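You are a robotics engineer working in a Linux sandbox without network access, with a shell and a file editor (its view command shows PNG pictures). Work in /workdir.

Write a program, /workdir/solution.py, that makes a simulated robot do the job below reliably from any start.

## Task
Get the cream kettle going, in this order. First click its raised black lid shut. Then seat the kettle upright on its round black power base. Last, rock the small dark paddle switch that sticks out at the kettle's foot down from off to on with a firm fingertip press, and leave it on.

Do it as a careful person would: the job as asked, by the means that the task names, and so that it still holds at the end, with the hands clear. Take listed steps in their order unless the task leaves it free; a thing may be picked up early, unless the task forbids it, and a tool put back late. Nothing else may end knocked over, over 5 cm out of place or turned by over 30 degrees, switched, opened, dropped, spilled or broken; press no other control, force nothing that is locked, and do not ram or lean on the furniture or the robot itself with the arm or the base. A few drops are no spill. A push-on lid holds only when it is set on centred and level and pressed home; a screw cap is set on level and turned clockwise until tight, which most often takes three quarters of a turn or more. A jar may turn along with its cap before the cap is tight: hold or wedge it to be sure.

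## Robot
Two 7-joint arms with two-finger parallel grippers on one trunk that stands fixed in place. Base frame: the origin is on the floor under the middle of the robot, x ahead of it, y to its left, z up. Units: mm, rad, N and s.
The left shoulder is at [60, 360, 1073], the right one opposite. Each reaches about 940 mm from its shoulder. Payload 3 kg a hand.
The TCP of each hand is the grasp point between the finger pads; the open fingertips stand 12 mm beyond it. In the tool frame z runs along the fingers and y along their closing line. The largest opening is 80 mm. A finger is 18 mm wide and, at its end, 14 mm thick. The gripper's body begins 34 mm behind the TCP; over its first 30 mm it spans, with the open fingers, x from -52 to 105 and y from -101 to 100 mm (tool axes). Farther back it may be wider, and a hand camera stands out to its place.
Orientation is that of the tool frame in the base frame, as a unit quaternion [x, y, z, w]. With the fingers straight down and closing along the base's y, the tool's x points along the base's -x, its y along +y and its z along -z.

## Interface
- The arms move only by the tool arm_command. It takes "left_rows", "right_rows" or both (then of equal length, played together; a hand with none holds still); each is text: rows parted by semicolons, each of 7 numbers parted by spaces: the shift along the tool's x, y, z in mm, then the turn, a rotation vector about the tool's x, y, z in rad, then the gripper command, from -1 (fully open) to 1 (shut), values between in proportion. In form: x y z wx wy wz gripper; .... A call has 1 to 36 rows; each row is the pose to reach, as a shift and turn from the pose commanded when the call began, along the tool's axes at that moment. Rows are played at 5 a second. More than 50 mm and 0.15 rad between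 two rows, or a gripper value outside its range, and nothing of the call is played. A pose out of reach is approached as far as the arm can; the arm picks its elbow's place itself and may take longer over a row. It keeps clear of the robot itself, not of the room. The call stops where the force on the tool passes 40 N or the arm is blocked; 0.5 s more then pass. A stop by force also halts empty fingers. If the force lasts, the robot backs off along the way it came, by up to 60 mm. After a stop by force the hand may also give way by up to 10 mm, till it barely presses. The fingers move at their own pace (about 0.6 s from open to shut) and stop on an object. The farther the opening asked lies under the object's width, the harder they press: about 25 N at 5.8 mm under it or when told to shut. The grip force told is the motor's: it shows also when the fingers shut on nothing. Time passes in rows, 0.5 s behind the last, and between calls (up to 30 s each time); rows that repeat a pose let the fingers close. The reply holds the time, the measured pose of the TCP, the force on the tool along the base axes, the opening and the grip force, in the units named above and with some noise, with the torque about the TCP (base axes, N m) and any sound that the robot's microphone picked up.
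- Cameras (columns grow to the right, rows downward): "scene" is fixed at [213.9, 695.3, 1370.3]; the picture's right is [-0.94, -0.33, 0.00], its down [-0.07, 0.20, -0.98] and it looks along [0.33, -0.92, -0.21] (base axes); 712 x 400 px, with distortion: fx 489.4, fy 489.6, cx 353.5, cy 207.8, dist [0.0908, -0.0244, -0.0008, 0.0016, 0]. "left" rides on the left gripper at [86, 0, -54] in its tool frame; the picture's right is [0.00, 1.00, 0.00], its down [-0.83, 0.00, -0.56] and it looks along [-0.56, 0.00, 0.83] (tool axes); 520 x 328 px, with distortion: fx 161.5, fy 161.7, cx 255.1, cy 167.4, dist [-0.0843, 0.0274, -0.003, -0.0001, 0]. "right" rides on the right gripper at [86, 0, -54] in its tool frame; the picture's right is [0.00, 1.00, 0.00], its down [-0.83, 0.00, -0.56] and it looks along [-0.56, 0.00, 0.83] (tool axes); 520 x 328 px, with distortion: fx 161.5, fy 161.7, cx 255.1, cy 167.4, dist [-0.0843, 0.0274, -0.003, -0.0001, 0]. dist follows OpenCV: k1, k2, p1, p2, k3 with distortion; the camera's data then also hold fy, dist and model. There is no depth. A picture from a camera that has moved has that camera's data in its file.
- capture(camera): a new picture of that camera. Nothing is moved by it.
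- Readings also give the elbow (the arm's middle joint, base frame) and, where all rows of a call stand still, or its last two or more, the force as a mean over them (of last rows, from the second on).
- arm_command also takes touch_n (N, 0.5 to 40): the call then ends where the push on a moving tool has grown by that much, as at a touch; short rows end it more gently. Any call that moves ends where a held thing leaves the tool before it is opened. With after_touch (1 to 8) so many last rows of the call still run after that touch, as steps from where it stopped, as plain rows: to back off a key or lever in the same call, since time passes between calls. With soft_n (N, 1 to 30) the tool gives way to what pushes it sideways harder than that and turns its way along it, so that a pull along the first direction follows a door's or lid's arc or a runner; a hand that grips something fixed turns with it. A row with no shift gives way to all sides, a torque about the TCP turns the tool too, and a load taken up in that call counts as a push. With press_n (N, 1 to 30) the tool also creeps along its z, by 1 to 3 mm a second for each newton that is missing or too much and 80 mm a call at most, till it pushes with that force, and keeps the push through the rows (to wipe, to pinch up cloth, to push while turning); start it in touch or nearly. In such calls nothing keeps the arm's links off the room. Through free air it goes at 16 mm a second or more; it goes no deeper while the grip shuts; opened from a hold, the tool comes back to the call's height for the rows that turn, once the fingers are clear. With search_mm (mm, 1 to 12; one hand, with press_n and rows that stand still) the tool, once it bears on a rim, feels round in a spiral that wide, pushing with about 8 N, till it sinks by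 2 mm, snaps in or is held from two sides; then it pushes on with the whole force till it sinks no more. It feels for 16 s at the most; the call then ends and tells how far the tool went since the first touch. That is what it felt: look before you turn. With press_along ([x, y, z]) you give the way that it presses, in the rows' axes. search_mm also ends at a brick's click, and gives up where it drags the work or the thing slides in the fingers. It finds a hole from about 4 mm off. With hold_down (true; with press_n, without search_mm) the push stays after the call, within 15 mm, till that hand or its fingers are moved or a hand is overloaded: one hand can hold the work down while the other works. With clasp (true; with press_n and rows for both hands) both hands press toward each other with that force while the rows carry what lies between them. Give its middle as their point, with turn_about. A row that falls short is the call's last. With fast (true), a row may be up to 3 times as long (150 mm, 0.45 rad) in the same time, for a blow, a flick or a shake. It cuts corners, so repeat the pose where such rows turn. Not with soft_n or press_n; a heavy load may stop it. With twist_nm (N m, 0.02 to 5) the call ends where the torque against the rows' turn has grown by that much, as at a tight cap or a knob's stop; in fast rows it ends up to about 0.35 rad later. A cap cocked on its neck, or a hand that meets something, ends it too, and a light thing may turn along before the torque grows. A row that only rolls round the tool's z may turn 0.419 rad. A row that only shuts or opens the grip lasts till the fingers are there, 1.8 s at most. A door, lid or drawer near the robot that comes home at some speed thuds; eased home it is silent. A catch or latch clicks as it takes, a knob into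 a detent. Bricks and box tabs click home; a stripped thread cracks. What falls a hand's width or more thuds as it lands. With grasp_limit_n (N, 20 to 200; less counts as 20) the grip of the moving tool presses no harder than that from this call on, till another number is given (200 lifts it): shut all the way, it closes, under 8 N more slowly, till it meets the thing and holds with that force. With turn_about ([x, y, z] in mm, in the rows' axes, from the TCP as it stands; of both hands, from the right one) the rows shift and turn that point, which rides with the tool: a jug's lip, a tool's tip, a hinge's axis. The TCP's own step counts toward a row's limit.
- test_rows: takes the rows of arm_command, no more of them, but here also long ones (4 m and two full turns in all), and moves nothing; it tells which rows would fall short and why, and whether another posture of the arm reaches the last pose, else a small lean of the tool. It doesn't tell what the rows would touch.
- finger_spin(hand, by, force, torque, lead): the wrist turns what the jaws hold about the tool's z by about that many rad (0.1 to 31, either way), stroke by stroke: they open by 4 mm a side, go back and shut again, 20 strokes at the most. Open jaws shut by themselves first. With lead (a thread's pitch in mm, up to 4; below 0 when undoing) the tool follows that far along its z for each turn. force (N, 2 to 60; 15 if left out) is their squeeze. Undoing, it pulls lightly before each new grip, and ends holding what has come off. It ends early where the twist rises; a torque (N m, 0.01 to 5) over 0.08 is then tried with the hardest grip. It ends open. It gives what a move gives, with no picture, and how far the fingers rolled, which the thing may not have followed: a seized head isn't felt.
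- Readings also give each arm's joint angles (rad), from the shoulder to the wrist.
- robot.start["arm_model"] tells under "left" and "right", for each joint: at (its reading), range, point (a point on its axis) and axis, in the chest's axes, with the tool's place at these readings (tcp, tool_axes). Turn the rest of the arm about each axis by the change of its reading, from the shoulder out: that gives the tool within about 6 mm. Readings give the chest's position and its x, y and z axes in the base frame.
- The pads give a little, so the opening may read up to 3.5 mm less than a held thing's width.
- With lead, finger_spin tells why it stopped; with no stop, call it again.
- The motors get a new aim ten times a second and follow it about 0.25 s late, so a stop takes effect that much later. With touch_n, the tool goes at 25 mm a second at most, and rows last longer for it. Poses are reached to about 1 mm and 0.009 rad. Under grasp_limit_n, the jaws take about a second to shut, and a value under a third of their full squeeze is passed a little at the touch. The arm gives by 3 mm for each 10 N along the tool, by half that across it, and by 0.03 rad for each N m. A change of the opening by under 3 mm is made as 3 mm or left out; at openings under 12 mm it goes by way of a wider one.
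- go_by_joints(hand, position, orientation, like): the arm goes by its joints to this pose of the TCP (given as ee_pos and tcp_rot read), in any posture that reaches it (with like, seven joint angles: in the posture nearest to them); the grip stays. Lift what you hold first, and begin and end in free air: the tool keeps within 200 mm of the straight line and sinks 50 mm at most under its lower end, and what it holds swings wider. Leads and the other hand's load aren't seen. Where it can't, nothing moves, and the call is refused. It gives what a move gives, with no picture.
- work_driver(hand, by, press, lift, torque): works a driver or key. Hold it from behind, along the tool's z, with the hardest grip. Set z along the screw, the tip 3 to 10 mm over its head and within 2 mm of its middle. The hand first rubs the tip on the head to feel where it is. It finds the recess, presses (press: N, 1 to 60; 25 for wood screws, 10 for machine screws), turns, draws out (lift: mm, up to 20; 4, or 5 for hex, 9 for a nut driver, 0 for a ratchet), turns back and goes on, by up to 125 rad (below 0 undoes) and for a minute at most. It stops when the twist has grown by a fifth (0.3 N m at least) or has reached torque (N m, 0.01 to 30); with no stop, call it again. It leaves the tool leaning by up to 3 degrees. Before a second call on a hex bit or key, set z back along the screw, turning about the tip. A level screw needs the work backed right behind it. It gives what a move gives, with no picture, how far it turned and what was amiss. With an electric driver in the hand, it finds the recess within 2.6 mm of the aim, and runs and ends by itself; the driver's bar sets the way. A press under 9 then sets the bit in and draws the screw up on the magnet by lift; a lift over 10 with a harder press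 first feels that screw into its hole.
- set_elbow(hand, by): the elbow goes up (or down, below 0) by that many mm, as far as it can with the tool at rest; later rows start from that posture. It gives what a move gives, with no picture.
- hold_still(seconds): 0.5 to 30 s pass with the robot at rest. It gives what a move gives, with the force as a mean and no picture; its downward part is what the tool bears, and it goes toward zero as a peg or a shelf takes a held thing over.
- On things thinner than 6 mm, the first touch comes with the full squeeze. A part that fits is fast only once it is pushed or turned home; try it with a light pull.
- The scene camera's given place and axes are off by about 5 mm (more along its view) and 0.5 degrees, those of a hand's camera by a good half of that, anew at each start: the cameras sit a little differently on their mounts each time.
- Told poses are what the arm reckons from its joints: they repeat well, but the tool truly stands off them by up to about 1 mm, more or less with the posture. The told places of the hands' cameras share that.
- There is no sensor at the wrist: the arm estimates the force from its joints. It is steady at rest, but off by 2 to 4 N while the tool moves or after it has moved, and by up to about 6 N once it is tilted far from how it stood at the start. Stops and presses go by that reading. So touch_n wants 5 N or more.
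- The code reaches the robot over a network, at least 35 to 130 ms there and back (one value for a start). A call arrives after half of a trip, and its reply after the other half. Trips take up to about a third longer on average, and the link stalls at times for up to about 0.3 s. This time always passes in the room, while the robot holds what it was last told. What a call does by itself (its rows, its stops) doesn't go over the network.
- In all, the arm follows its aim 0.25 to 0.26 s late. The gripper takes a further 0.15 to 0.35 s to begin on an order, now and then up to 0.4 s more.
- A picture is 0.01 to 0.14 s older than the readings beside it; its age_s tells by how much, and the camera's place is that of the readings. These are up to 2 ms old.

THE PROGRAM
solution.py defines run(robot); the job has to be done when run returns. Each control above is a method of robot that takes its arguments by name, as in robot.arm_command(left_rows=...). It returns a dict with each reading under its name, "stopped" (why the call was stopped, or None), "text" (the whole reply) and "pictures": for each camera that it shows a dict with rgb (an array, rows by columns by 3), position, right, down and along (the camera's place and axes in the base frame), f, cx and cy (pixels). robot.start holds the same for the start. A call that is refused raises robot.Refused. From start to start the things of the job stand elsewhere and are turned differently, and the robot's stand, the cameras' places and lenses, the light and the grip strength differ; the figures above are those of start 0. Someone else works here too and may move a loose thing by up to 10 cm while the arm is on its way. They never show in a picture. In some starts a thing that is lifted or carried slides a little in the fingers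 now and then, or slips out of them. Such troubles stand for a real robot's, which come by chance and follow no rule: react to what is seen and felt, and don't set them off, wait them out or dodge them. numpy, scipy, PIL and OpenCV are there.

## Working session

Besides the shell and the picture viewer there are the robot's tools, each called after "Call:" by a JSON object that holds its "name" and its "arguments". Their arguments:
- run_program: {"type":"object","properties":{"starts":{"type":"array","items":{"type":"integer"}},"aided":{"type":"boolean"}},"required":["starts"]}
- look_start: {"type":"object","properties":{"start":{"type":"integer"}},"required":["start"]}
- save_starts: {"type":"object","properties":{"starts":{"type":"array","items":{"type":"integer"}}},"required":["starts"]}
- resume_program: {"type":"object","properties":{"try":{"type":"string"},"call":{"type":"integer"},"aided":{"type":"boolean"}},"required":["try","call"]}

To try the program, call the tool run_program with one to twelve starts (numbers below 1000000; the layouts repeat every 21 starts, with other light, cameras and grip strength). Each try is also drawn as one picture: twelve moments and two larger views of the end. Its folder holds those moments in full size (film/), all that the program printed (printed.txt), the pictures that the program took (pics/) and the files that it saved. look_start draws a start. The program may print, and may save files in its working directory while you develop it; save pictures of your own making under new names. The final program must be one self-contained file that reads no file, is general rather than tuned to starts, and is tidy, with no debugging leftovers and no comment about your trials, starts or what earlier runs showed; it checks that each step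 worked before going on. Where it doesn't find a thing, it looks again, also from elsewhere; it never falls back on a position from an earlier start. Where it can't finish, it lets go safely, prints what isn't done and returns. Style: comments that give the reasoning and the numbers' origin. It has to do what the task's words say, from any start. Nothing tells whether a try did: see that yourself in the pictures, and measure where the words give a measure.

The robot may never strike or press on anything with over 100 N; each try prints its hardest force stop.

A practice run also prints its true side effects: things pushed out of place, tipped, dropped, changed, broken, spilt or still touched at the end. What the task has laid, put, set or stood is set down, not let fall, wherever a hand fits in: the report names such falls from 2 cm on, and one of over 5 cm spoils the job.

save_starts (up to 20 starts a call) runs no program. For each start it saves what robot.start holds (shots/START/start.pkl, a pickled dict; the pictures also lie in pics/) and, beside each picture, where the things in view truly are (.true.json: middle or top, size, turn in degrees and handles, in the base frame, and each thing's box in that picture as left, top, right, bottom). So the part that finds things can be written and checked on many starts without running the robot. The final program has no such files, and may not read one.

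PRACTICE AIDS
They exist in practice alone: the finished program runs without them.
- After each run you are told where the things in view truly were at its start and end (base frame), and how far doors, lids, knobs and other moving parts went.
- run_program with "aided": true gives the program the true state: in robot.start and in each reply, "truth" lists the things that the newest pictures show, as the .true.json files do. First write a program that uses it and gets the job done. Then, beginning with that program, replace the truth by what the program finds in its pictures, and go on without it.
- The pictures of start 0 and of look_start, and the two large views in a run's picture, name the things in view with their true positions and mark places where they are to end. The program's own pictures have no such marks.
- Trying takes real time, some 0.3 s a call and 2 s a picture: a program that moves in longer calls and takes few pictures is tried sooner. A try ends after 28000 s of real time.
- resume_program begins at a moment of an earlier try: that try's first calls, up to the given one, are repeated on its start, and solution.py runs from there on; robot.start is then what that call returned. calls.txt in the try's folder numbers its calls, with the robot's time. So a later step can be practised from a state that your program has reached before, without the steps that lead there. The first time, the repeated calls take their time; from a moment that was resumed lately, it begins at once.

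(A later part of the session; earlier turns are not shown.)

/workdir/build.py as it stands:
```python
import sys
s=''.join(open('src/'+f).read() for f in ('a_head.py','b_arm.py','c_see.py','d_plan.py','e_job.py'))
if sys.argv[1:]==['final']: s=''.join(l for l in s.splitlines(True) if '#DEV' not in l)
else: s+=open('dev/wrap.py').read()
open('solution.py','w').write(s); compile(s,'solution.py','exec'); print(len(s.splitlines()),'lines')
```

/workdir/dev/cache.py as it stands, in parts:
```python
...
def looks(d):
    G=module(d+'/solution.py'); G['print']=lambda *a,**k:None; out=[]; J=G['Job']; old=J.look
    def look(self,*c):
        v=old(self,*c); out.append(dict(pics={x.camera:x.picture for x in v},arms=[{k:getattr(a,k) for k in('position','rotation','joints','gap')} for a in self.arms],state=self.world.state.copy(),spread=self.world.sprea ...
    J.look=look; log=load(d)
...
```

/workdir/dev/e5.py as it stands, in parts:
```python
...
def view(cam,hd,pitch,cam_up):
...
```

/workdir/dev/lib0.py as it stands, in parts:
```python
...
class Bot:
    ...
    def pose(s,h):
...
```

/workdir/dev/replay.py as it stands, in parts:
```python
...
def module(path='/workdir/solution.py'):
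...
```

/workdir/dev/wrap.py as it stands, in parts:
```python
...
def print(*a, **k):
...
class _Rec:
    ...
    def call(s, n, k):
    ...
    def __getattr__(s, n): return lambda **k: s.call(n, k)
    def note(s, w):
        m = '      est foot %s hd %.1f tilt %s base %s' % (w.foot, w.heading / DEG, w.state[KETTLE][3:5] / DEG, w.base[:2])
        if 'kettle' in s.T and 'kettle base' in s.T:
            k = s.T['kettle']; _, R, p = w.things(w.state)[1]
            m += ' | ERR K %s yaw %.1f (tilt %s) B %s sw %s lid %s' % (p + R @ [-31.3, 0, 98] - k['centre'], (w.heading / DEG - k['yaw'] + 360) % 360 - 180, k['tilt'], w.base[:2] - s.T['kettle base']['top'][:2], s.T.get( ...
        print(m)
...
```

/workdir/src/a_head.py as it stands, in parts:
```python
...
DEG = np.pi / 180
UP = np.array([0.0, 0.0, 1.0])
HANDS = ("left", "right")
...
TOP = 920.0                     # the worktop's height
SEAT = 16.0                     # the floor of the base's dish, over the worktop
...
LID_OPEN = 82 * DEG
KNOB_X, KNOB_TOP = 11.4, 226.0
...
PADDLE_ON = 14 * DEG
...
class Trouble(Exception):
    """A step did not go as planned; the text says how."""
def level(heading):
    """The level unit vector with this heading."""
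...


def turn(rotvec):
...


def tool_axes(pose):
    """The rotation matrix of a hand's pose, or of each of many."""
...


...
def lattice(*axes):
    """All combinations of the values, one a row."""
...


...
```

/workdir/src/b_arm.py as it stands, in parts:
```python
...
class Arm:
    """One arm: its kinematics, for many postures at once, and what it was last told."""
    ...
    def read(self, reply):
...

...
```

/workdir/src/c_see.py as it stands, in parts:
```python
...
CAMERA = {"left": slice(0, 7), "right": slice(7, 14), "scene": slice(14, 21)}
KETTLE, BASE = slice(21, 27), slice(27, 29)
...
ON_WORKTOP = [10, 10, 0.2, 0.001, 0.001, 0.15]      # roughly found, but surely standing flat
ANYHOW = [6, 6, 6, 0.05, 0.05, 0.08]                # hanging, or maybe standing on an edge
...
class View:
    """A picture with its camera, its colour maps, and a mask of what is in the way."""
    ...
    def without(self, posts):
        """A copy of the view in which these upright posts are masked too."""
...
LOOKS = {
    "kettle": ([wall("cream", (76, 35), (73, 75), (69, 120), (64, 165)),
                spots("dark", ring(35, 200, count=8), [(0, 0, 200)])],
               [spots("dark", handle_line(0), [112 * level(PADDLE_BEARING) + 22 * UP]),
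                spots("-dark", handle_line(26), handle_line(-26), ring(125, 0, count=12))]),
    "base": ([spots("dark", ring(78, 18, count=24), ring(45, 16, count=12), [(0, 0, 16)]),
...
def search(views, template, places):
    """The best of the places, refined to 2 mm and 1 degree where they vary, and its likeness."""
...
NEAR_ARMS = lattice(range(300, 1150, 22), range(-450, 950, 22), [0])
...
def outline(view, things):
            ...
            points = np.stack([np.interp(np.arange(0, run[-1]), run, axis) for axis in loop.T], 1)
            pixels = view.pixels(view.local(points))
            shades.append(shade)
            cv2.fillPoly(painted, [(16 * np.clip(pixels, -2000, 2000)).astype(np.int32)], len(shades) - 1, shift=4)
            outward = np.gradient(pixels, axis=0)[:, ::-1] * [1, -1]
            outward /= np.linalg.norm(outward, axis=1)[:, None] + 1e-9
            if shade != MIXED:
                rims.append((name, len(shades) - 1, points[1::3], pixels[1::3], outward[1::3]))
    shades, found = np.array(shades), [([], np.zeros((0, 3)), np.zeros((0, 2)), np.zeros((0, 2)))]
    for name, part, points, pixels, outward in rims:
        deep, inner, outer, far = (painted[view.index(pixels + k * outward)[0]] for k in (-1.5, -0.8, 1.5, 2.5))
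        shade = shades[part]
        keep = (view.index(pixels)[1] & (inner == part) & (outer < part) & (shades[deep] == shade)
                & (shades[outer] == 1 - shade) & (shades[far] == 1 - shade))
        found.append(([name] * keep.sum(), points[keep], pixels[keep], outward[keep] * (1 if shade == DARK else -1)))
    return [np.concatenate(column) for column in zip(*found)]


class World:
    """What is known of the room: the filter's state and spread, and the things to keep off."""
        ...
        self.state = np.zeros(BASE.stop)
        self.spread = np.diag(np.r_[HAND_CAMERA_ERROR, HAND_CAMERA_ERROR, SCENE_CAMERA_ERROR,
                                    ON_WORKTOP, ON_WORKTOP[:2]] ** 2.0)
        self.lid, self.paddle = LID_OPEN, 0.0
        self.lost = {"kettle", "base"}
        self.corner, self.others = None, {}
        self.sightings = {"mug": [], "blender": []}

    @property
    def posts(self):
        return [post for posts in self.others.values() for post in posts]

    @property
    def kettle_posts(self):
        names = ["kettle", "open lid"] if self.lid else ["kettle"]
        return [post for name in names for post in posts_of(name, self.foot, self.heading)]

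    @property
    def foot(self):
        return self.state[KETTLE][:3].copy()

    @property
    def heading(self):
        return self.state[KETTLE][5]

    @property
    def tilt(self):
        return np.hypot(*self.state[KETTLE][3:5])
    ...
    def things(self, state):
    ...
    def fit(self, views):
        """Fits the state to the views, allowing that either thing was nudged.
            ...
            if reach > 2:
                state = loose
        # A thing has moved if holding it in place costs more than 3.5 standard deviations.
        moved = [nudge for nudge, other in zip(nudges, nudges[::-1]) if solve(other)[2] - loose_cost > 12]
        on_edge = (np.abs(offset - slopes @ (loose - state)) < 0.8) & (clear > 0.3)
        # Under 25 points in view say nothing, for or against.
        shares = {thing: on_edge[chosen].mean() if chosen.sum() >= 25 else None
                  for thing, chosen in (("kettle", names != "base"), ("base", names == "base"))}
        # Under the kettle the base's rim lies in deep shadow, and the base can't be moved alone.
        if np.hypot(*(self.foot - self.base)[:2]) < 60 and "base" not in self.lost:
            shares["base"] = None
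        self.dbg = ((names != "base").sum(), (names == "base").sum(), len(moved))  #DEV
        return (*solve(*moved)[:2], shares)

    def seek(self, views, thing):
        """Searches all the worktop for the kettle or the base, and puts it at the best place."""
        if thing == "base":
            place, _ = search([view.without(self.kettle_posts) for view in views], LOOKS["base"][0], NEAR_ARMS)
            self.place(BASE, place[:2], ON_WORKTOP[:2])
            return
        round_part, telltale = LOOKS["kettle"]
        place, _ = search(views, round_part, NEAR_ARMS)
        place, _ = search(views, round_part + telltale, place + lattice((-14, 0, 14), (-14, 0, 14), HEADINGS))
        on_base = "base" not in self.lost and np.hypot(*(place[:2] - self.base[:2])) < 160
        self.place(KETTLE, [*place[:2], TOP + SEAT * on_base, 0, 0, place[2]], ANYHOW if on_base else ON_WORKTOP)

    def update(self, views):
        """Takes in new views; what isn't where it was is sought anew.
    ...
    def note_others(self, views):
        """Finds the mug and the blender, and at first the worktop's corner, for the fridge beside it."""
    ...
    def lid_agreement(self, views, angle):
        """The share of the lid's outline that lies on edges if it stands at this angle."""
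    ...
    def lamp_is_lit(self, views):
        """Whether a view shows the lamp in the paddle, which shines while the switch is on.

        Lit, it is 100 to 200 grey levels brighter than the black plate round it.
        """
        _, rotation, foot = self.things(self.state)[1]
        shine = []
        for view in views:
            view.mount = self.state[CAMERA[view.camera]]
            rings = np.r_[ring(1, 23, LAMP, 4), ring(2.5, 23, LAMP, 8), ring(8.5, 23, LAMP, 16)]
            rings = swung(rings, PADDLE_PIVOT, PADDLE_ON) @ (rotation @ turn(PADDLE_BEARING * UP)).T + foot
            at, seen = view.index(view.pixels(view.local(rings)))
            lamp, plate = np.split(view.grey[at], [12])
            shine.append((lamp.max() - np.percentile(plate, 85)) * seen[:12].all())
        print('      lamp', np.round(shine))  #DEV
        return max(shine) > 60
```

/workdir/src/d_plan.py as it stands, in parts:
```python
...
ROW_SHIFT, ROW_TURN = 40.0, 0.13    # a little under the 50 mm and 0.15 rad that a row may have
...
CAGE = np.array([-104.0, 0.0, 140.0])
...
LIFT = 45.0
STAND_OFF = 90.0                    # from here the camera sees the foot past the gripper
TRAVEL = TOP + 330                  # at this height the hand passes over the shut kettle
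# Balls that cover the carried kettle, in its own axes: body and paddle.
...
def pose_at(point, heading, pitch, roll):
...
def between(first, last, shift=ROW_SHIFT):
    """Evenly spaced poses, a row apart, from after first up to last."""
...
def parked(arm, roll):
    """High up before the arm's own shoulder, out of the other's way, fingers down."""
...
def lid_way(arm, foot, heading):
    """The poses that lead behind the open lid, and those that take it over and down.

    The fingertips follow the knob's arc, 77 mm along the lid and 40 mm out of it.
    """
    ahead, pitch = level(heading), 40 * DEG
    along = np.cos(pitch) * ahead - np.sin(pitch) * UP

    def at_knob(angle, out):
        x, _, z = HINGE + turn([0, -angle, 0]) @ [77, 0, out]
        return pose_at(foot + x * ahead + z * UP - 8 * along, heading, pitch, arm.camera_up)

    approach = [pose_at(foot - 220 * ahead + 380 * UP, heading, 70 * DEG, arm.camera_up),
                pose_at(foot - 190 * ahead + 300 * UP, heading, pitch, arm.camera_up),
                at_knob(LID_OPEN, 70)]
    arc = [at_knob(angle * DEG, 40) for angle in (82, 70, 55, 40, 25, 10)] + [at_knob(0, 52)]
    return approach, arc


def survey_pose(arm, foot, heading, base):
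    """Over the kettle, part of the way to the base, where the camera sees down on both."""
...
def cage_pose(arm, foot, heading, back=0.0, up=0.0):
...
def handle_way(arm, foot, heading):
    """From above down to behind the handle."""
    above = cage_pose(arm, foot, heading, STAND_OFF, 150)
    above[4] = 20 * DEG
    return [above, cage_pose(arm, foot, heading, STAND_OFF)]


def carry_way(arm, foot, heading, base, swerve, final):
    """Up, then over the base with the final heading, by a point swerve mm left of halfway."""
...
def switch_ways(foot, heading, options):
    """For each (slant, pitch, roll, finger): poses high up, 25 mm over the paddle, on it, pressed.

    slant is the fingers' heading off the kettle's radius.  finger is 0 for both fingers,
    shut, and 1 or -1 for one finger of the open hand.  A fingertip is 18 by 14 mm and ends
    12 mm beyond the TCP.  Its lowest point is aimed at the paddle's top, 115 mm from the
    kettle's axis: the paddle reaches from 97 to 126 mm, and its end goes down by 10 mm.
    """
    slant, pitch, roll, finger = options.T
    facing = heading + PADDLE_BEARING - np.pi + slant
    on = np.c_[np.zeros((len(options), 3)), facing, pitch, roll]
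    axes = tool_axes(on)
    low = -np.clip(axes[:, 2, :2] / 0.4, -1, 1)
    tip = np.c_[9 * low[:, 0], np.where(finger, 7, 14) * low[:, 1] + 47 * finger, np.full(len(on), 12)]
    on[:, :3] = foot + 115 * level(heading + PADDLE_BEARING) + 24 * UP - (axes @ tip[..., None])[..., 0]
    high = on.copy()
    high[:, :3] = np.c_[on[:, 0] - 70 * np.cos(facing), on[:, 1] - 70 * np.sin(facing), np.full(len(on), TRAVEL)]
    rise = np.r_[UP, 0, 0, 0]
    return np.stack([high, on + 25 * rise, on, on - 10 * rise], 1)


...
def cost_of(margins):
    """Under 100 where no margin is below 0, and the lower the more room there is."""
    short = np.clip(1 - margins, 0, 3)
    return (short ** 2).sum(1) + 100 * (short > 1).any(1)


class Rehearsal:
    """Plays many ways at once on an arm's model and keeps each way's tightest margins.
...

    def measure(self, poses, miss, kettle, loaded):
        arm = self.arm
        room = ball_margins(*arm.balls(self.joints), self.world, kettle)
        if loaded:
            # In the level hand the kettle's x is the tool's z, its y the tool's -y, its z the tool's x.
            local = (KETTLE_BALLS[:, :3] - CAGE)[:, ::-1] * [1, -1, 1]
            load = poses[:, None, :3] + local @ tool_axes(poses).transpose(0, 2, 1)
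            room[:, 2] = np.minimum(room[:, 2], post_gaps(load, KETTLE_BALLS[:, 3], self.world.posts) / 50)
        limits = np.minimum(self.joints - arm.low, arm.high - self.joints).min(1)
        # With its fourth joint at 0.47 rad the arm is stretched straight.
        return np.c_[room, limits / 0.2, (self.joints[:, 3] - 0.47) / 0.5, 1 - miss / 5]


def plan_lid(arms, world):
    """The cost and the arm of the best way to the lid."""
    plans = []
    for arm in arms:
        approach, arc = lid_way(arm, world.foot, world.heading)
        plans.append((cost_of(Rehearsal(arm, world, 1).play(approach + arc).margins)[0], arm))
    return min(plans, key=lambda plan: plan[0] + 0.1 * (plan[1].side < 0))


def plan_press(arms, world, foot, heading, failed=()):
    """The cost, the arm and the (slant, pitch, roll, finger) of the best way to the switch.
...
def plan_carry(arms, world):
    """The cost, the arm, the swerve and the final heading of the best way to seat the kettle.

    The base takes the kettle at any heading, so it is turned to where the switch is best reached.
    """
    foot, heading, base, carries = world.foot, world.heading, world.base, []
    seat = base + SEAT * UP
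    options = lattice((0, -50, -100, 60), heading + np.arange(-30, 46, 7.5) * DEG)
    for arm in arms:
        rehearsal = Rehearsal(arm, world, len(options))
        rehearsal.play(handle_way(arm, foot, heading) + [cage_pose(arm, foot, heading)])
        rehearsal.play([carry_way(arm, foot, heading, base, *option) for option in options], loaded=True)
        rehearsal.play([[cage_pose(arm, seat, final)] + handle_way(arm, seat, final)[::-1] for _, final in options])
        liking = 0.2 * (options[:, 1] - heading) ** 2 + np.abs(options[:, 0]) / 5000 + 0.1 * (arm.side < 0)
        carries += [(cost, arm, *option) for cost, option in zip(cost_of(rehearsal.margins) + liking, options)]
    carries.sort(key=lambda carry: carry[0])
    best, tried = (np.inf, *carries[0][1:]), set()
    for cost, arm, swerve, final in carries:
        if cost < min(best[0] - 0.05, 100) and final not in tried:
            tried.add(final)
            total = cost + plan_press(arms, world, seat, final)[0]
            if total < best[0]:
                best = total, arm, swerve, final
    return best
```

```bash
cd /workdir; cp -r src dev/src_before_rewrite; cat > src/e_job.py <<'EOF'
# ---------------------------------------------------------------- the job

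GUARD = 12.0        # N; well over the 2 to 6 N by which the force reading errs
WEIGHT = 14.0       # N; the kettle with its water
# High and near the robot, where nothing stands, and apart so that each sees past something else.
LOOKOUTS = [(480, 120, 1400), (400, 320, 1420), (380, 20, 1440)]


class Load:
    """The kettle while it hangs in a hand."""

    def __init__(self, arm, world):
        self.arm = arm
        self.origin, self.heading = world.foot, world.heading
        self.empty_reading = arm.force[2]
        # The foot in the tool's axes, once the handle has slid down onto the fingers.
        self.hold = arm.rotation.T @ (world.foot - 8 * UP - arm.position)
        self.way_back = [cage_pose(arm, np.r_[world.foot[:2], TOP], world.heading, up=LIFT)]

    @property
    def foot(self):
        return self.arm.position + self.arm.rotation @ self.hold

    @property
    def hangs(self):
        return self.empty_reading - self.arm.force[2] > WEIGHT / 2


class Job:
    def __init__(self, robot):
        self.robot = robot
        self.arms = [Arm(robot.start, hand) for hand in HANDS]
        self.working = self.arms[0]
        self.world = World()
        self.load = None
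        self.clicked = False
        self.holds_tried = []
        self.shut = self.seated = self.on = False       # each is set once it has been checked

    # Moving and looking

    def move(self, arm, way, shift=ROW_SHIFT, grip=None, **options):
        """Takes the hand through the poses; tells whether it got there without being stopped."""
        arm.grip = arm.grip if grip is None else grip
        poses = np.concatenate([between(a, b, shift) for a, b in zip([arm.pose, *way], way)])
        return all(self.play(arm, poses[first:first + 36], **options)
                   for first in range(0, len(poses), 36))

    def play(self, arm, poses, **options):
        """Sends up to 36 poses as one call."""
        place, axes = arm.told
        shifts = (poses[:, :3] - place) @ axes
        turns = Rotation.from_matrix(axes.T @ tool_axes(poses)).as_rotvec()
        rows = np.c_[shifts, turns, np.full(len(poses), arm.grip)]
        text = ";".join(" ".join("%.4f" % value for value in row) for row in rows)
        reply = self.robot.arm_command(**{arm.hand + "_rows": text}, **options)
        self.clicked |= "click" in reply["text"]
        for each in self.arms:
            each.read(reply)
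        # How far the hand is from each pose; 0.02 rad count about as 2 mm.
        miss = np.maximum(np.linalg.norm(poses[:, :3] - arm.position, axis=1),
                          70 * np.linalg.norm(tool_axes(poses) - arm.rotation, axis=(1, 2)))
        print('  move', arm.hand, reply['time'], arm.position, poses[-1, 3:] / DEG, 'miss %.1f' % miss[-1], 'F', arm.force, 'gap', arm.gap, reply['stopped'], [l for l in reply['text'].split('\n') if not l.startswith(('time', 'left', 'right', 'chest', 'stopped'))])  #DEV
        # Rows count from the pose last commanded.  During and just after a load or a press the
        # hand stands up to 8 mm off that; after a long free way, a miss means the count is lost.
        free = not (self.load or options) and np.linalg.norm(shifts[-1]) > 100
        arrived = not (reply["stopped"] or free and miss[-1] > 15)
        arm.pose = poses[-1].copy() if arrived else np.r_[arm.position, poses[miss.argmin(), 3:]]
        if not arrived or free and miss[-1] > 2:
            arm.told = arm.position, arm.rotation
        else:
            arm.told = arm.pose[:3], tool_axes(arm.pose)
        return arrived

    def go(self, arm, way, **options):
        """A move that nothing should stop."""
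        if not self.move(arm, way, **options):
            raise Trouble("the %s hand was stopped on its way" % arm.hand)

    def look(self, *cameras):
        """Brings the world up to date from new pictures, and gives their views."""
        world, views = self.world, []
        for camera in cameras:
            picture = self.robot.capture(camera=camera)["pictures"][camera]
            views.append(View(camera, picture, self.arms, world.state))
        world.update(views)
        self.robot.note(self)  #DEV
        if self.seated and np.linalg.norm(world.foot - world.seat) > 8:
            self.seated = self.on = False
            raise Trouble("the kettle has been moved off its base")
        if self.seated and self.holds_tried and world.lamp_is_lit(views):
            self.on, world.paddle = True, PADDLE_ON
        return views

    def take(self, arm):
        """Makes this arm the working one and parks the other."""
        other, = (each for each in self.arms if each is not arm)
        goal = parked(other, other.pose[5])
        if np.linalg.norm(other.pose - goal) > 5:
            self.go(other, [goal])
        self.working = arm

    def close_in(self, arm, aim):
        """Looks and goes on to aim(), a pose that depends on the kettle, till that stays put."""
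        for _ in range(4):
            self.look(arm.hand, "scene")
            goal = aim()
            off = np.linalg.norm(goal[:3] - arm.pose[:3]) + 100 * abs(goal[3] - arm.pose[3])
            if off > 25:
                break
            if off > 0.7:
                self.go(arm, [goal], touch_n=GUARD)
            if off < 4:
                return
        raise Trouble("the kettle has been moved")

    def get_clear(self):
        """Puts the kettle back if it hangs in the hand, and leads the hand out the way it came."""
        arm = self.working
        if self.load:
            self.move(arm, self.load.way_back, shift=15)
            self.set_down(arm, self.load.origin[2])
        if arm.way_out:
            way, arm.way_out = arm.way_out, []
            self.go(arm, way)

    def look_round(self):
        """Finds the things, from where the hands are or else from other places."""
        left = self.arms[0]
        for lookout in [None] + LOOKOUTS:
            if lookout:
                self.take(left)
                self.go(left, [pose_at(lookout, 0, 85 * DEG, left.pose[5])])
            try:
                self.world.note_others(self.look(*CAMERA))
                return
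            except Trouble as trouble:
                print("Looking from elsewhere, as %s." % trouble)
        raise Trouble("the kettle and its base were not both found")

    def survey(self, arm):
        """A close look down on the kettle, its lid, the base and what stands round them."""
        world = self.world
        self.go(arm, [survey_pose(arm, world.foot, world.heading, world.base)], grip=-1)
        views = self.look(*CAMERA)
        world.lid = max((0.0, LID_OPEN), key=lambda angle: world.lid_agreement(views, angle))
        self.shut = self.shut and not world.lid
        world.note_others(views)

    # The lid

    def shut_lid(self):
        world = self.world
        cost, arm = plan_lid(self.arms, world)
        if cost >= BLOCKED:
            raise Trouble("there is no free way to the lid")

        def way():
            return lid_way(arm, world.foot, world.heading)

        self.take(arm)
        self.go(arm, way()[:2], grip=1)
        self.close_in(arm, lambda: way()[1])
        arm.way_out = way()[1:2]
        self.go(arm, way()[2:3])
        self.close_in(arm, lambda: way()[2])
        # From about 55 degrees on the lid falls by itself; a press on its knob makes sure of the
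        # catch.  With the fingers on the shut lid's knob the TCP is 14 mm above it.
        self.clicked = False
        self.move(arm, way()[3:], shift=12, touch_n=GUARD)
        touched = not self.move(arm, [way()[-1] - 27 * RISE], shift=3, touch_n=8)
        home = touched and abs(arm.position[2] - world.foot[2] - KNOB_TOP - 14) < 6
        caught = home or self.clicked
        world.lid = 0.0 if caught else LID_OPEN
        arm.way_out = [np.r_[arm.pose[:2], TOP + 310, arm.pose[3:]]]
        self.get_clear()
        self.survey(arm)
        self.shut = caught and not world.lid
        if not self.shut:
            raise Trouble("the lid did not click shut")

    # The base

    def seat_kettle(self):
        world = self.world
        cost, arm, swerve, final = plan_carry(self.arms, world)
        print('carry plan', cost, arm.hand, swerve, final / DEG)  #DEV
        if arm is not self.working:
            self.take(arm)
            self.survey(arm)
        planned = world.base
        self.pick_up(arm)
        for stage in range(3):
            way = carry_way(arm, self.load.origin, self.load.heading, world.base, swerve, final)
            self.carry(arm, way[stage], planned)
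        # The hand bends under the load and the kettle sits differently in it each time: aim by eye.
        for _ in range(4):
            off = (world.base - world.foot)[:2]
            if np.linalg.norm(off) < 0.7:
                break
            self.carry(arm, arm.pose + np.r_[off, 0, 0, 0, 0], planned)
        if np.linalg.norm((world.base - world.foot)[:2]) > 3:
            raise Trouble("the kettle could not be centred over its base")
        self.set_down(arm, world.seat[2])
        self.look(arm.hand, "scene")
        # On the rim it would stand 3 mm higher and lean by 3 degrees.
        off = world.foot - world.seat
        print('seated?', off, world.tilt / DEG)  #DEV
        self.seated = np.hypot(*off[:2]) < 5 and abs(off[2]) < 2.5 and world.tilt < 1.5 * DEG
        self.get_clear()
        if not self.seated:
            raise Trouble("the kettle does not sit home on its base")

    def pick_up(self, arm):
        world = self.world

        def way():
            """As for an upright kettle with its handle where this one has it."""
            lean = (world.rotation - turn(world.heading * UP)) @ CAGE
            return handle_way(arm, world.foot + lean, world.heading)

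        self.go(arm, way()[:1], grip=-1)
        self.close_in(arm, lambda: way()[0])
        arm.way_out = way()[:1]
        self.go(arm, way()[1:2])
        self.close_in(arm, lambda: way()[1])
        arm.way_out = way()[1::-1]
        self.go(arm, way()[2:], shift=15, touch_n=GUARD)
        self.close_in(arm, lambda: way()[2])
        # Step by step, so that the fingers centre the bar gently.  Behind it they can shut fully.
        gentle = all(self.move(arm, [arm.pose], grip=grip) for grip in (0.2, 0.4, 0.6, 0.8, 1.0))
        if not gentle or arm.gap > 4:
            self.move(arm, [arm.pose], grip=-1)
            raise Trouble("the fingers did not shut behind the handle")
        self.load = Load(arm, world)

    def carry(self, arm, goal, planned_base):
        """Takes the hanging kettle on to the goal, and sees how it hangs there."""
        world, load = self.world, self.load
        if np.linalg.norm(world.base - planned_base) > 15:
            if Rehearsal(arm, world, 1).play([goal], loaded=True).costs()[0] >= BLOCKED:
                raise Trouble("the base has been moved out of the planned way")
        rises = goal[2] - arm.pose[2] > 10
        arrived = self.move(arm, [goal, goal, goal], shift=5 if rises else 15)
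        world.place(KETTLE, [*load.foot, 0, 0, arm.pose[3]], ANYHOW)
        if not load.hangs:
            self.let_go(arm, TOP)
            raise Trouble("the kettle does not hang in the hand")
        if not arrived:
            raise Trouble("the kettle met something on its way")
        load.way_back.insert(0, goal)
        self.look(arm.hand, "scene")
        load.hold = arm.rotation.T @ (world.foot - arm.position)

    def set_down(self, arm, height):
        """Lowers the kettle till it stands, at this height or else on the worktop, and lets go.

        The arm unbends by 8 mm as the weight leaves it, so it is sent that and 3 mm past the touch.
        """
        for floor in (height, TOP):
            lower = arm.pose - (self.load.foot[2] - floor + 11) * RISE
            touched = not self.move(arm, [lower, lower], shift=4, touch_n=WEIGHT + 8)
            if touched or not self.load.hangs:
                break
        self.let_go(arm, floor)

    def let_go(self, arm, height):
        """Opens the hand and draws it back from the kettle, which stands about at this height."""
        foot, self.load = np.r_[self.load.foot[:2], height], None
        self.world.place(KETTLE, [*foot, 0, 0, arm.pose[3]], ANYHOW)
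        self.move(arm, [arm.pose], grip=-1)
        above, behind, _ = handle_way(arm, foot, arm.pose[3])
        arm.way_out = [above]
        self.go(arm, [behind], shift=20)

    # The switch

    def switch_on(self):
        world, arm, hold = self.world, None, None

        def way():
            return switch_ways(world.foot, world.heading, hold[None])[0]

        # The look from over the switch shows best what stands beside it, and may change the plan.
        for _ in range(3):
            world.note_others(self.look(*CAMERA))
            cost, best_arm, best = plan_press(self.arms, world, world.foot, world.heading,
                                              self.holds_tried)
            print('press plan', cost, best_arm.hand, best[:3] / DEG, best[3])  #DEV
            if cost >= BLOCKED:
                # Seated anew and turned otherwise, the kettle may offer its switch better.
                self.seated = plan_carry(self.arms, world)[0] >= BLOCKED
                raise Trouble("there is no free way to the switch")
            if best_arm is arm and np.array_equal(best, hold):
                break
            arm, hold = best_arm, best
            self.take(arm)
            self.go(arm, way()[:1], grip=-1 if hold[3] else 1)
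        arm.way_out = way()[:1]
        if not self.move(arm, way()[1:2], touch_n=GUARD):
            self.holds_tried.append(hold)
            raise Trouble("the %s hand met something beside the switch" % arm.hand)
        self.close_in(arm, lambda: way()[1])
        high, over, on, pressed = way()
        self.holds_tried.append(hold)
        arm.way_out = [over, high]
        # The switch snaps over at about 5 N.  Going 6 mm past its stop makes the press a firm one.
        self.move(arm, [on + 6 * RISE, pressed - 6 * RISE], shift=2, touch_n=GUARD)
        print('depth', on[2] - arm.position[2])  #DEV
        # With the finger off it, the lamp shows whether the switch stays on.
        self.go(arm, [over + 0.15 * (high - over)])
        arm.way_out = [high]
        self.look(arm.hand, "scene")
        self.get_clear()
        self.look(*CAMERA)
        if not self.on:
            raise Trouble("the switch did not stay on")

    def left_to_do(self):
        steps = [(self.shut, self.shut_lid, "the lid is not shut"),
                 (self.seated, self.seat_kettle, "the kettle is not on its base"),
                 (self.on, self.switch_on, "the switch is not on")]
        return [(step, text) for done, step, text in steps if not done]


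def run(robot):
    """Does the steps in their order; after any trouble it gets clear, looks afresh and goes on."""
    job = Job(robot)
    for attempts_left in reversed(range(9)):
        try:
            job.get_clear()
            if attempts_left:
                job.look_round()
                while job.left_to_do():
                    step, _ = job.left_to_do()[0]
                    step()
                break
        except (Trouble, robot.Refused) as trouble:
            print("Trouble: %s." % trouble)
    undone = ", ".join(text for _, text in job.left_to_do())
    print("Not done: %s." % undone if undone else "The lid is shut, the kettle seated and switched on.")
EOF
python3 - <<'EOF'
import re
p='/workdir/src/d_plan.py'; s=open(p).read()
def rep(a,b,n=1):
    global s
    assert s.count(a)>=1,a
    s=s.replace(a,b)
rep('''TRAVEL = TOP + 330 ''','''BLOCKED = 100.0                     # the least cost of a way that has no room
RISE = np.r_[UP, 0, 0, 0]           # lifts a pose by 1 mm
TRAVEL = TOP + 330 ''')
rep('''    """The poses that lead behind the open lid, and those that take it over and down.

    The fingertips''','''    """Three poses that lead behind the open lid, then those that take it over and down.

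    The fingertips''')
rep('''    return approach, arc
''','''    return approach + arc
''')
rep('''    """From above down to behind the handle."""''','''    """From above down to behind the handle, and on till the fingers are round it."""''')
rep('''    return [above, cage_pose(arm, foot, heading, STAND_OFF)]''','''    return [above, cage_pose(arm, foot, heading, STAND_OFF), cage_pose(arm, foot, heading)]''')
rep('''    rise = np.r_[UP, 0, 0, 0]
    return np.stack([high, on + 25 * rise, on, on - 10 * rise], 1)''','''    return np.stack([high, on + 25 * RISE, on, on - 10 * RISE], 1)''')
rep('''    """Under 100 where no margin is below 0, and the lower the more room there is."""
    short = np.clip(1 - margins, 0, 3)
    return (short ** 2).sum(1) + 100 * (short > 1).any(1)''','''    """The lower the more room there is.  The balls and posts are a tenth of a margin too large."""
    short = np.clip(1 - margins, 0, 3)
    return (short ** 2).sum(1) + BLOCKED * (short > 1.1).any(1)''')
rep('''    def measure(self, poses''','''    def costs(self):
        return cost_of(self.margins)

    def measure(self, poses''')
rep('''    plans = []
    for arm in arms:
        approach, arc = lid_way(arm, world.foot, world.heading)
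        plans.append((cost_of(Rehearsal(arm, world, 1).play(approach + arc).margins)[0], arm))
''','''    plans = [(Rehearsal(arm, world, 1).play(lid_way(arm, world.foot, world.heading)).costs()[0], arm)
             for arm in arms]
''')
rep('''    foot, heading, base, carries = world.foot, world.heading, world.base, []
    seat = base + SEAT * UP
    options = lattice((0, -50, -100, 60), heading + np.arange(-30, 46, 7.5) * DEG)''','''    foot, heading, base, seat, carries = world.foot, world.heading, world.base, world.seat, []
    options = lattice((0, -50, -100, 60), heading + np.arange(-45, 61, 7.5) * DEG)''')
rep('''handle_way(arm, foot, heading) + [cage_pose(arm, foot, heading)])''','''handle_way(arm, foot, heading))''')
rep('''[[cage_pose(arm, seat, final)] + handle_way(arm, seat, final)[::-1] for''','''[handle_way(arm, seat, final)[::-1] for''')
rep('''zip(cost_of(rehearsal.margins) + liking, options)]
    carries.sort(key=lambda carry: carry[0])
    best, tried = (np.inf, *carries[0][1:]), set()''','''zip(rehearsal.costs() + liking, options)]
    carries.sort(key=lambda carry: carry[0])
    if carries[0][0] >= BLOCKED:
        raise Trouble("there is no free way to carry the kettle")
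    best, tried = (np.inf,), set()''')
rep('min(best[0] - 0.05, 100)','min(best[0] - 0.05, BLOCKED)')
open(p,'w').write(s)

p='/workdir/src/c_see.py'; s=open(p).read()
rep('''    @property
    def base(self):
        return np.r_[self.state[BASE], TOP]
''','''    @property
    def rotation(self):
        return self.things(self.state)[1][1]

    @property
    def base(self):
        return np.r_[self.state[BASE], TOP]

    @property
    def seat(self):
        return self.base + SEAT * UP
''')
rep('''        # Under the kettle the base's rim lies in deep shadow, and the base can't be moved alone.
        if np.hypot(*(self.foot - self.base)[:2]) < 60 and "base" not in self.lost:
            shares["base"] = None
''','''        # Under the seated kettle the base's rim lies in deep shadow; the kettle answers for it.
        if np.linalg.norm(loose[KETTLE][:3] - np.r_[loose[BASE], TOP + SEAT]) < 6:
            shares["base"] = shares["kettle"]
''')
rep('''        if thing == "base":
            place, _ = search([view.without(self.kettle_posts) for view in views], LOOKS["base"][0], NEAR_ARMS)
            self.place(BASE, place[:2], ON_WORKTOP[:2])
''','''        if thing == "base":
            place, _ = search([view.without(self.kettle_posts) for view in views], LOOKS["base"][0], NEAR_ARMS)
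            # Only the base holds the kettle at the height of its dish, and is then hidden by it.
            hidden = abs(self.foot[2] - TOP - SEAT) < 2
            self.place(BASE, (self.foot if hidden else place)[:2], ON_WORKTOP[:2])
''')
rep('''[([], np.zeros((0, 3)),''','''[(np.full(0, ""), np.zeros((0, 3)),''')
rep('''[name] * keep.sum()''','''np.full(keep.sum(), name)''')
rep('''        _, rotation, foot = self.things(self.state)[1]
        shine = []''','''        rotation, foot, shine = self.rotation, self.foot, []''')
open(p,'w').write(s)

p='/workdir/dev/wrap.py'; s=open(p).read()
rep('''    def note(s, w):
''','''    def note(s, job):
        w = job.world
''')
open(p,'w').write(s)
EOF
python3 build.py
```

```text
1284 lines
```

```bash
cd /workdir; python3 - <<'EOF'
p='/workdir/src/e_job.py'; s=open(p).read()
def rep(a,b):
    global s
    assert s.count(a)==1,(s.count(a),a)
    s=s.replace(a,b)
rep('''        if self.seated and self.holds_tried and world.lamp_is_lit(views):
            self.on, world.paddle = True, PADDLE_ON
        return views
''','''        return views
''')
rep('''        world.lid = max((0.0, LID_OPEN), key=lambda angle: world.lid_agreement(views, angle))
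        self.shut = self.shut and not world.lid
        world.note_others(views)
''','''        world.note_others(views)
        return views
''')
rep('''        self.survey(arm)
        self.shut = caught and not world.lid
''','''        views = self.survey(arm)
        world.lid = max((0.0, LID_OPEN), key=lambda angle: world.lid_agreement(views, angle))
        self.shut = caught and not world.lid
''')
rep('''            world.note_others(self.look(*CAMERA))
            cost, best_arm''','''            views = self.look(*CAMERA)
            if self.holds_tried and self.check_switch(views):
                return
            world.note_others(views)
            cost, best_arm''')
rep('''        self.move(arm, [on + 6 * RISE''','''        self.clicked = False
        self.move(arm, [on + 6 * RISE''')
rep('''        # With the finger off it, the lamp shows whether the switch stays on.
        self.go(arm, [over + 0.15 * (high - over)])
        arm.way_out = [high]
        self.look(arm.hand, "scene")
        self.get_clear()
        self.look(*CAMERA)
        if not self.on:
            raise Trouble("the switch did not stay on")
''','''        world.paddle = PADDLE_ON if self.clicked else 0.0
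        self.go(arm, [over + 0.15 * (high - over)])
        arm.way_out = [high]
        views = self.look(arm.hand, "scene")
        self.get_clear()
        if not self.check_switch(views + self.look(*CAMERA)):
            raise Trouble("the switch did not stay on")

    def check_switch(self, views):
        """With the finger off it, the lamp shows whether the switch stays on."""
        self.on = self.world.lamp_is_lit(views)
        self.world.paddle = PADDLE_ON if self.on else 0.0
        return self.on
''')
open(p,'w').write(s)
EOF
python3 build.py
cat > dev/t_move.py <<'EOF'
"""t_move.py RUNDIR... : for every cached look, the shares at the true place, and whether update() recovers from a false belief."""
import sys; sys.path.insert(0,'/workdir/dev'); from cache import *
G=module(); globals().update({k:v for k,v in G.items() if k not in('__name__','print','run','load')})
np.set_printoptions(precision=1,suppress=True,linewidth=200)
G['print']=lambda *a:None
rng=np.random.default_rng(int(os.environ.get('SEED',0)))
def mk(L):
    w=World(); w.state=L['state'].copy(); w.spread=L['spread'].copy(); w.lid=L['lid']; w.paddle=L['paddle']; w.others=L['others']; w.lost=set(); return w
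mode=sys.argv[1]
for d in sys.argv[2:]:
    st,LL=pickle.load(open(d+'/looks.pkl','rb')); print(d)
    for i,L in enumerate(LL):
        if i==0: continue
        V=views(G,st,L); w=mk(L); f=lambda s:' '.join('%.2f'%v if v is not None else ' -  ' for v in s.values())
        if mode=='share':
            W=[v.without(w.posts) for v in V]; o='%2d %-10s %s n %s |'%(i,L['by'][:10],f(w.fit(W)[2]),[int(x) for x in w.dbg[:2]])
            for r in (25,60):
                w=mk(L); a=rng.uniform(0,7,2); w.state[21:23]+=r*level(a[0])[:2]; w.state[BASE]+=r*level(a[1])[:2]; s,_,sh=w.fit(W)
                o+=' %s err %3.0f %3.0f |'%(f(sh),np.linalg.norm((s-L['state'])[21:23]),np.linalg.norm((s-L['state'])[BASE]))
            print(o)
        else:
            o='%2d %-10s'%(i,L['by'][:10])
            for sl in (slice(21,23),BASE):
                w=mk(L); r=rng.uniform(15,100); w.state[sl]+=r*level(rng.uniform(0,7))[:2]
                if sl.start==21: w.state[26]+=rng.uniform(-.3,.3)
                try: w.update(V); e=w.state-L['state']; t='K %5.1f hd %5.1f B %5.1f'%(np.linalg.norm(e[21:24]),((e[26]/DEG+180)%360-180),np.linalg.norm(e[BASE])); t+=' BAD' if max(np.linalg.norm(e[21:24]),np.linalg.norm(e[BASE]))>3 else '    '
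                except Trouble as x: t='%-28s'%str(x)[:28]
                o+=' | %3.0f: %s'%(r,t)
            print(o,flush=True)
EOF
export OMP_NUM_THREADS=1; ls runs/012*/looks.pkl; (python3 dev/t_move.py share runs/012_start6 runs/012_start9 > /tmp/a.txt &  python3 dev/t_move.py share runs/012_start13 runs/012_start5 > /tmp/b.txt; wait); cat /tmp/a.txt /tmp/b.txt
```

```text
1291 lines
runs/012_start10/looks.pkl
runs/012_start13/looks.pkl
runs/012_start5/looks.pkl
runs/012_start6/looks.pkl
runs/012_start8/looks.pkl
runs/012_start9/looks.pkl
runs/012_start6
 1 close_in   0.92 0.97 n [321, 77] | 0.92 0.99 err   0   0 | 0.06 0.07 err  51  60 |
 2 close_in   0.86 0.99 n [311, 101] | 0.87 0.99 err   0   0 | 0.08 0.04 err  59  53 |
 3 survey     0.88 0.99 n [274, 114] | 0.88 0.99 err   0   0 | 0.17 0.07 err  49  69 |
 4 close_in   0.94 0.97 n [245, 73] | 0.94 0.99 err   0   0 | 0.04 0.14 err  58  62 |
 5 close_in   0.89 1.00 n [372, 48] | 0.89 1.00 err   0   0 | 0.05 0.02 err  55  60 |
 6 close_in   0.80 0.98 n [338, 48] | 0.47 1.00 err   2   0 | 0.04 0.07 err  56  60 |
 7 carry      0.84 0.98 n [281, 48] | 0.34 0.98 err   2   0 | 0.07 0.10 err  58  60 |
 8 carry      0.83 0.92 n [282, 48] | 0.37 0.43 err   2   8 | 0.04 0.01 err  53  60 |
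 9 carry      0.78 0.95 n [227, 37] | 0.79 0.95 err   0   0 | 0.06  -   err  64  60 |
10 carry      0.79 0.94 n [229, 35] | 0.11 0.78 err  20   0 | 0.09 0.09 err  69  60 |
11 carry      0.80 0.92 n [225, 38] | 0.38 0.09 err   6  25 | 0.06 0.14 err  62  60 |
12 seat_kettl 0.90 0.90 n [279, 77] | 0.63 0.63 err   1   0 | 0.10 0.03 err  45  60 |
13 switch_on  0.95 0.95 n [275, 82] | 0.95 0.95 err   0   0 | 0.04 0.08 err  60  60 |
14 switch_on  0.93 0.93 n [312, 88] | 0.91 0.26 err   0  12 | 0.08  -   err  63  60 |
15 switch_on  0.97 0.97 n [89, 0] | 0.97  -   err   0  25 | 0.00  -   err  60  60 |
16 close_in    -    -   n [10, 0] | 0.02 0.00 err  24  25 |  -    -   err  60  46 |
17 switch_on  0.96 0.96 n [48, 0] | 0.54  -   err   6  25 | 0.00  -   err  60  60 |
runs/012_start9
 1 close_in   0.91 0.93 n [325, 102] | 0.90 0.93 err   0   0 | 0.03 0.06 err  56  60 |
 2 close_in   0.89 0.90 n [324, 126] | 0.09 0.88 err  18   0 | 0.08 0.06 err  60  50 |
 3 survey     0.94 0.92 n [217, 167] | 0.94 0.92 err   0   0 | 0.05 0.14 err  55  25 |
 4 survey     0.94 0.91 n [180, 136] | 0.94 0.91 err   0   0 | 0.08 0.05 err  60  60 |
 5 close_in   0.93 0.97 n [251, 102] | 0.93 0.97 err   0   0 | 0.10 0.04 err  60  60 |
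 6 close_in   0.88 0.97 n [371, 87] | 0.88 0.97 err   0   0 | 0.12 0.06 err  47  60 |
 7 close_in   0.78 0.97 n [329, 77] | 0.76 0.97 err   0   0 | 0.04 0.05 err  52  60 |
 8 carry      0.81 0.96 n [278, 77] | 0.31 0.96 err   1   0 | 0.07 0.04 err  56  60 |
 9 carry      0.85 0.95 n [252, 62] | 0.44 0.95 err   0   0 | 0.03 0.05 err  60  60 |
10 carry      0.78 0.96 n [211, 50] | 0.15 0.19 err   8   9 | 0.09 0.09 err  58  60 |
11 carry      0.79 0.94 n [207, 51] | 0.79 0.94 err   0   0 | 0.07 0.06 err  53  60 |
12 seat_kettl 0.93 0.93 n [279, 92] | 0.90 0.22 err   0  16 | 0.11 0.05 err  60  60 |
13 switch_on  0.94 0.94 n [203, 73] | 0.93 0.93 err   0   2 | 0.09 0.05 err  50  60 |
14 switch_on  0.94 0.94 n [213, 74] | 0.94 0.94 err   0   0 | 0.08 0.05 err  60  60 |
15 close_in   0.96 0.96 n [164, 76] | 0.12 0.83 err  16   1 | 0.04 0.02 err  63  60 |
16 switch_on  0.85 0.85 n [155, 65] | 0.45 0.45 err   0   0 | 0.03 0.03 err  60  60 |
runs/012_start13
 1 close_in   0.87 0.97 n [331, 99] | 0.87 0.97 err   0   0 | 0.03 0.05 err  56  50 |
 2 close_in   0.92 0.96 n [302, 113] | 0.92 0.96 err   0   0 | 0.04 0.03 err  52  60 |
 3 survey     0.94 0.97 n [220, 150] | 0.16 0.97 err  17   0 | 0.04 0.04 err  60  53 |
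 4 close_in   0.92 0.96 n [253, 109] | 0.93 0.96 err   0   0 | 0.12 0.06 err  46  45 |
 5 close_in   0.88 0.97 n [381, 102] | 0.88 0.97 err   0   0 | 0.06 0.06 err  55  51 |
 6 close_in   0.74 0.97 n [340, 99] | 0.71 0.97 err   0   0 | 0.06 0.02 err  51  60 |
 7 carry      0.83 0.97 n [292, 97] | 0.46 0.97 err   0   0 | 0.04 0.08 err  53  47 |
 8 carry      0.81 0.92 n [288, 64] | 0.81 0.92 err   0   0 | 0.04 0.01 err  52  60 |
 9 carry      0.77 0.94 n [257, 50] | 0.36 0.84 err   5   0 | 0.05 0.10 err  54  60 |
10 carry      0.76 0.92 n [255, 51] | 0.13 0.15 err  11  12 | 0.09 0.11 err  47  47 |
11 seat_kettl 0.82 0.82 n [312, 94] | 0.82 0.82 err   0   0 | 0.05 0.02 err  59  60 |
12 switch_on  0.91 0.91 n [244, 77] | 0.91 0.91 err   0   3 | 0.04 0.04 err  58  60 |
13 switch_on  0.90 0.90 n [263, 79] | 0.90 0.90 err   0   0 | 0.14 0.03 err  50  52 |
14 close_in   0.87 0.87 n [178, 108] | 0.87 0.87 err   0   2 | 0.07 0.00 err  46  60 |
15 switch_on  0.89 0.89 n [206, 97] | 0.13 0.09 err  10  11 | 0.04 0.00 err  49  60 |
runs/012_start5
 1 close_in   0.90 0.92 n [269, 79] | 0.90 0.94 err   0   1 | 0.03 0.13 err  55  59 |
 2 close_in   0.86 0.86 n [249, 103] | 0.86 0.86 err   0   0 | 0.05 0.08 err  60  60 |
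 3 survey     0.94 0.84 n [166, 141] | 0.94 0.84 err   1   0 | 0.09 0.07 err  57  44 |
 4 close_in   0.91 0.91 n [191, 77] | 0.91 0.91 err   1   1 | 0.11 0.10 err  47  43 |
 5 close_in   0.88 0.95 n [307, 59] | 0.56 0.95 err   1   1 | 0.05 0.08 err  60  60 |
 6 close_in   0.77 0.95 n [292, 59] | 0.45 0.95 err   1   1 | 0.04 0.04 err  60  60 |
 7 carry      0.80 0.95 n [247, 59] | 0.81 0.95 err   0   0 | 0.04 0.09 err  54  60 |
 8 carry      0.83 0.98 n [240, 46] | 0.40 0.98 err   1   1 | 0.07 0.14 err  42  60 |
 9 carry      0.80 0.95 n [217, 41] | 0.79 0.93 err   0   1 | 0.05 0.05 err  48  60 |
10 carry      0.77 0.93 n [221, 40] | 0.27 0.86 err   6   1 | 0.05 0.08 err  46  60 |
11 carry      0.78 0.93 n [216, 42] | 0.80 0.97 err   0   1 | 0.04 0.05 err  59  60 |
12 seat_kettl 0.89 0.89 n [266, 85] | 0.37 0.21 err   7  15 | 0.10 0.05 err  48  60 |
13 switch_on  0.95 0.95 n [219, 80] | 0.94 0.94 err   0   1 | 0.05 0.04 err  60  60 |
14 switch_on  0.92 0.92 n [273, 88] | 0.92 0.92 err   0   1 | 0.19 0.05 err  23  52 |
15 close_in   0.83 0.83 n [128, 105] | 0.81 0.81 err   0   0 | 0.07 0.03 err  47  60 |
16 switch_on  0.82 0.82 n [171, 89] | 0.82 0.82 err   0   0 | 0.06 0.07 err  60  60 |
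```

```bash
cd /workdir; export OMP_NUM_THREADS=1; time (python3 dev/t_move.py up runs/012_start6 runs/012_start9 > /tmp/a.txt &  SEED=1 python3 dev/t_move.py up runs/012_start10 runs/012_start8 > /tmp/b.txt; wait); cat /tmp/a.txt /tmp/b.txt
```

```text
runs/012_start6
 1 close_in   |  69: K   0.1 hd  -0.0 B   0.2     |  16: K   0.0 hd  -0.0 B   0.3    
 2 close_in   |  93: K   0.1 hd   0.0 B   0.1     |  61: K   0.0 hd   0.0 B   0.3    
 3 survey     |  84: K   0.2 hd  -0.0 B   0.2     |  18: K   0.0 hd  -0.0 B   0.2    
 4 close_in   |  30: K   0.1 hd   0.1 B   0.1     |  40: K   0.0 hd   0.0 B   0.3    
 5 close_in   |  17: K   0.1 hd   0.0 B   0.0     |  70: K   0.0 hd   0.0 B   0.2    
 6 close_in   |  48: K   0.1 hd  -0.0 B   0.1     |  73: K   0.0 hd   0.0 B   0.2    
 7 carry      |  74: the kettle can't be seen     |  76: K   0.0 hd   0.0 B   0.2    
 8 carry      |  41: the kettle can't be seen     |  94: K   0.0 hd   0.0 B   0.4    
 9 carry      |  64: the kettle can't be seen     |  44: K   0.1 hd   0.0 B   0.3    
10 carry      |  91: the kettle can't be seen     |  22: K   0.1 hd  -0.0 B   0.2    
11 carry      |  82: the kettle can't be seen     |  20: K   0.1 hd   0.0 B   0.3    
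12 seat_kettl |  28: K   0.1 hd   0.0 B   0.0     |  35: K   0.1 hd   0.0 B   0.2    
13 switch_on  |  49: K   0.4 hd  -0.0 B   0.1     |  64: K   0.0 hd   0.0 B   0.5    
14 switch_on  |  72: K   0.8 hd  -0.0 B   0.1     |  46: K   0.1 hd  -0.0 B   0.4    
15 switch_on  |  68: the kettle can't be seen     |  96: K   0.0 hd  -0.0 B   2.3    
16 close_in   |  51: the kettle can't be seen     |  96: the base can't be seen      
17 switch_on  |  79: the kettle can't be seen     |  82: K   0.1 hd  -0.0 B   4.9 BAD
runs/012_start9
 1 close_in   |  77: K   0.2 hd  -0.0 B   0.1     |  25: K   0.1 hd  -0.0 B   0.2    
 2 close_in   |  94: K   0.0 hd  -0.0 B   0.1     |  88: K   0.0 hd   0.0 B   0.4    
 3 survey     |  96: K   0.0 hd  -0.1 B   0.0     |  91: K   0.0 hd  -0.0 B   0.1    
 4 survey     |  56: K   0.0 hd  -0.1 B   0.0     |  94: K   0.0 hd  -0.0 B   0.0    
 5 close_in   |  61: K   0.1 hd   0.0 B   0.0     |  18: K   0.0 hd  -0.0 B   0.1    
 6 close_in   |  67: K   0.1 hd   0.0 B   0.0     |  16: K   0.0 hd   0.0 B   0.0    
 7 close_in   |  59: K   0.1 hd   0.0 B   0.0     |  87: K   0.0 hd   0.0 B   0.3    
 8 carry      |  44: the kettle can't be seen     |  63: K   0.1 hd   0.0 B   0.3    
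 9 carry      |  36: the kettle can't be seen     |  26: K   0.1 hd   0.0 B   0.3    
10 carry      |  65: the kettle can't be seen     |  63: K   0.1 hd   0.0 B   0.2    
11 carry      |  50: the kettle can't be seen     |  97: K   0.1 hd   0.0 B   0.2    
12 seat_kettl |  62: the kettle can't be seen     |  27: K   0.0 hd   0.0 B   0.4    
13 switch_on  |  92: K   0.6 hd  -0.1 B   0.2     |  50: K   0.1 hd  -0.0 B   0.2    
14 switch_on  |  16: K   0.3 hd  -0.2 B   0.0     |  70: K   0.1 hd   0.0 B   0.3    
15 close_in   |  75: the base and the kettle can' |  89: K   0.0 hd  -0.0 B   0.1    
16 switch_on  |  47: the base can't be seen       |  98: K   0.0 hd  -0.0 B  98.0 BAD
runs/012_start10
 1 close_in   |  59: K   0.1 hd  -0.0 B   0.2     |  96: K   0.1 hd   0.0 B   0.3    
 2 close_in   |  51: K   0.0 hd  -0.0 B   0.0     |  62: K   0.1 hd   0.0 B   0.1    
 3 survey     |  79: K   0.1 hd   0.0 B   0.0     |  82: K   0.0 hd   0.0 B   0.1    
 4 close_in   |  54: K   0.1 hd   0.1 B   0.0     |  32: K   0.0 hd   0.0 B   0.3    
 5 close_in   |  79: K   0.2 hd   0.1 B   0.2     |  98: K   0.1 hd   0.0 B   0.3    
 6 close_in   |  77: K   0.2 hd   0.0 B   0.1     |  29: K   0.0 hd   0.0 B   0.3    
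 7 carry      |  59: the kettle can't be seen     |  81: K   0.1 hd   0.0 B   0.2    
 8 carry      |  93: the base and the kettle can' |  54: K   0.1 hd   0.0 B   0.4    
 9 carry      |  70: the kettle can't be seen     |  37: K   0.1 hd   0.0 B   0.6    
10 carry      |  58: the kettle can't be seen     |  28: K   0.1 hd   0.0 B   0.2    
11 seat_kettl |  73: K   0.2 hd  -0.0 B   0.1     |  83: K   0.1 hd   0.0 B   0.3    
12 switch_on  |  22: K   0.0 hd  -0.0 B   0.0     |  90: K   0.0 hd  -0.0 B   0.4    
13 switch_on  |  38: K   0.6 hd  -0.1 B   0.0     |  76: K   0.1 hd  -0.0 B   0.2    
14 switch_on  |  39: K   0.3 hd  -0.0 B   0.0     |  83: K   0.0 hd   0.0 B   0.2    
15 close_in   |  28: the kettle can't be seen     |  51: K   0.1 hd  -0.0 B   0.4    
16 switch_on  |  17: the base and the kettle can' |  85: K   0.0 hd  -0.0 B   0.2    
runs/012_start8
 1 close_in   |  71: K   0.1 hd   0.0 B   0.1     |  33: K   0.0 hd   0.0 B   0.4    
 2 close_in   |  20: K   0.1 hd  -0.1 B   0.2     |  47: K   0.0 hd  -0.0 B   0.1    
 3 survey     |  74: K   0.5 hd   0.3 B   0.1     |  15: K   0.0 hd   0.0 B   0.3    
 4 close_in   |  51: K   0.4 hd   0.2 B   0.1     |  47: K   0.1 hd   0.0 B   0.7    
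 5 close_in   |  71: K   0.2 hd  -0.0 B   0.1     |  69: K   0.1 hd   0.0 B   0.8    
 6 close_in   |  44: K   0.4 hd   0.0 B   0.1     | 100: K   0.1 hd   0.0 B   0.6    
 7 carry      |  37: the kettle can't be seen     |  80: K   0.1 hd   0.0 B   0.6    
 8 carry      |  26: K   0.1 hd   0.0 B   0.1     |  72: K   0.1 hd   0.0 B   0.7    
 9 carry      |  65: the kettle can't be seen     |  46: K   0.1 hd   0.0 B   0.3    
10 carry      |  46: the kettle can't be seen     |  39: K   0.1 hd   0.0 B   3.6 BAD
11 seat_kettl |  42: the kettle can't be seen     |  81: K   0.1 hd   0.0 B   0.4    
12 switch_on  |  80: K   0.7 hd  -0.1 B   0.0     |  74: K   0.1 hd  -0.0 B   0.5    
13 switch_on  |  22: K   0.4 hd   0.0 B   0.1     |  26: K   0.1 hd   0.0 B   0.3    
14 close_in   |  82: K  25.7 hd 131.6 B   0.1 BAD |  60: K   0.1 hd  -0.0 B   0.3    
15 switch_on  |  97: the kettle can't be seen     |  87: K   0.0 hd  -0.0 B   0.3    
real	1m20.813s
user	2m32.739s
sys	0m2.493s
```

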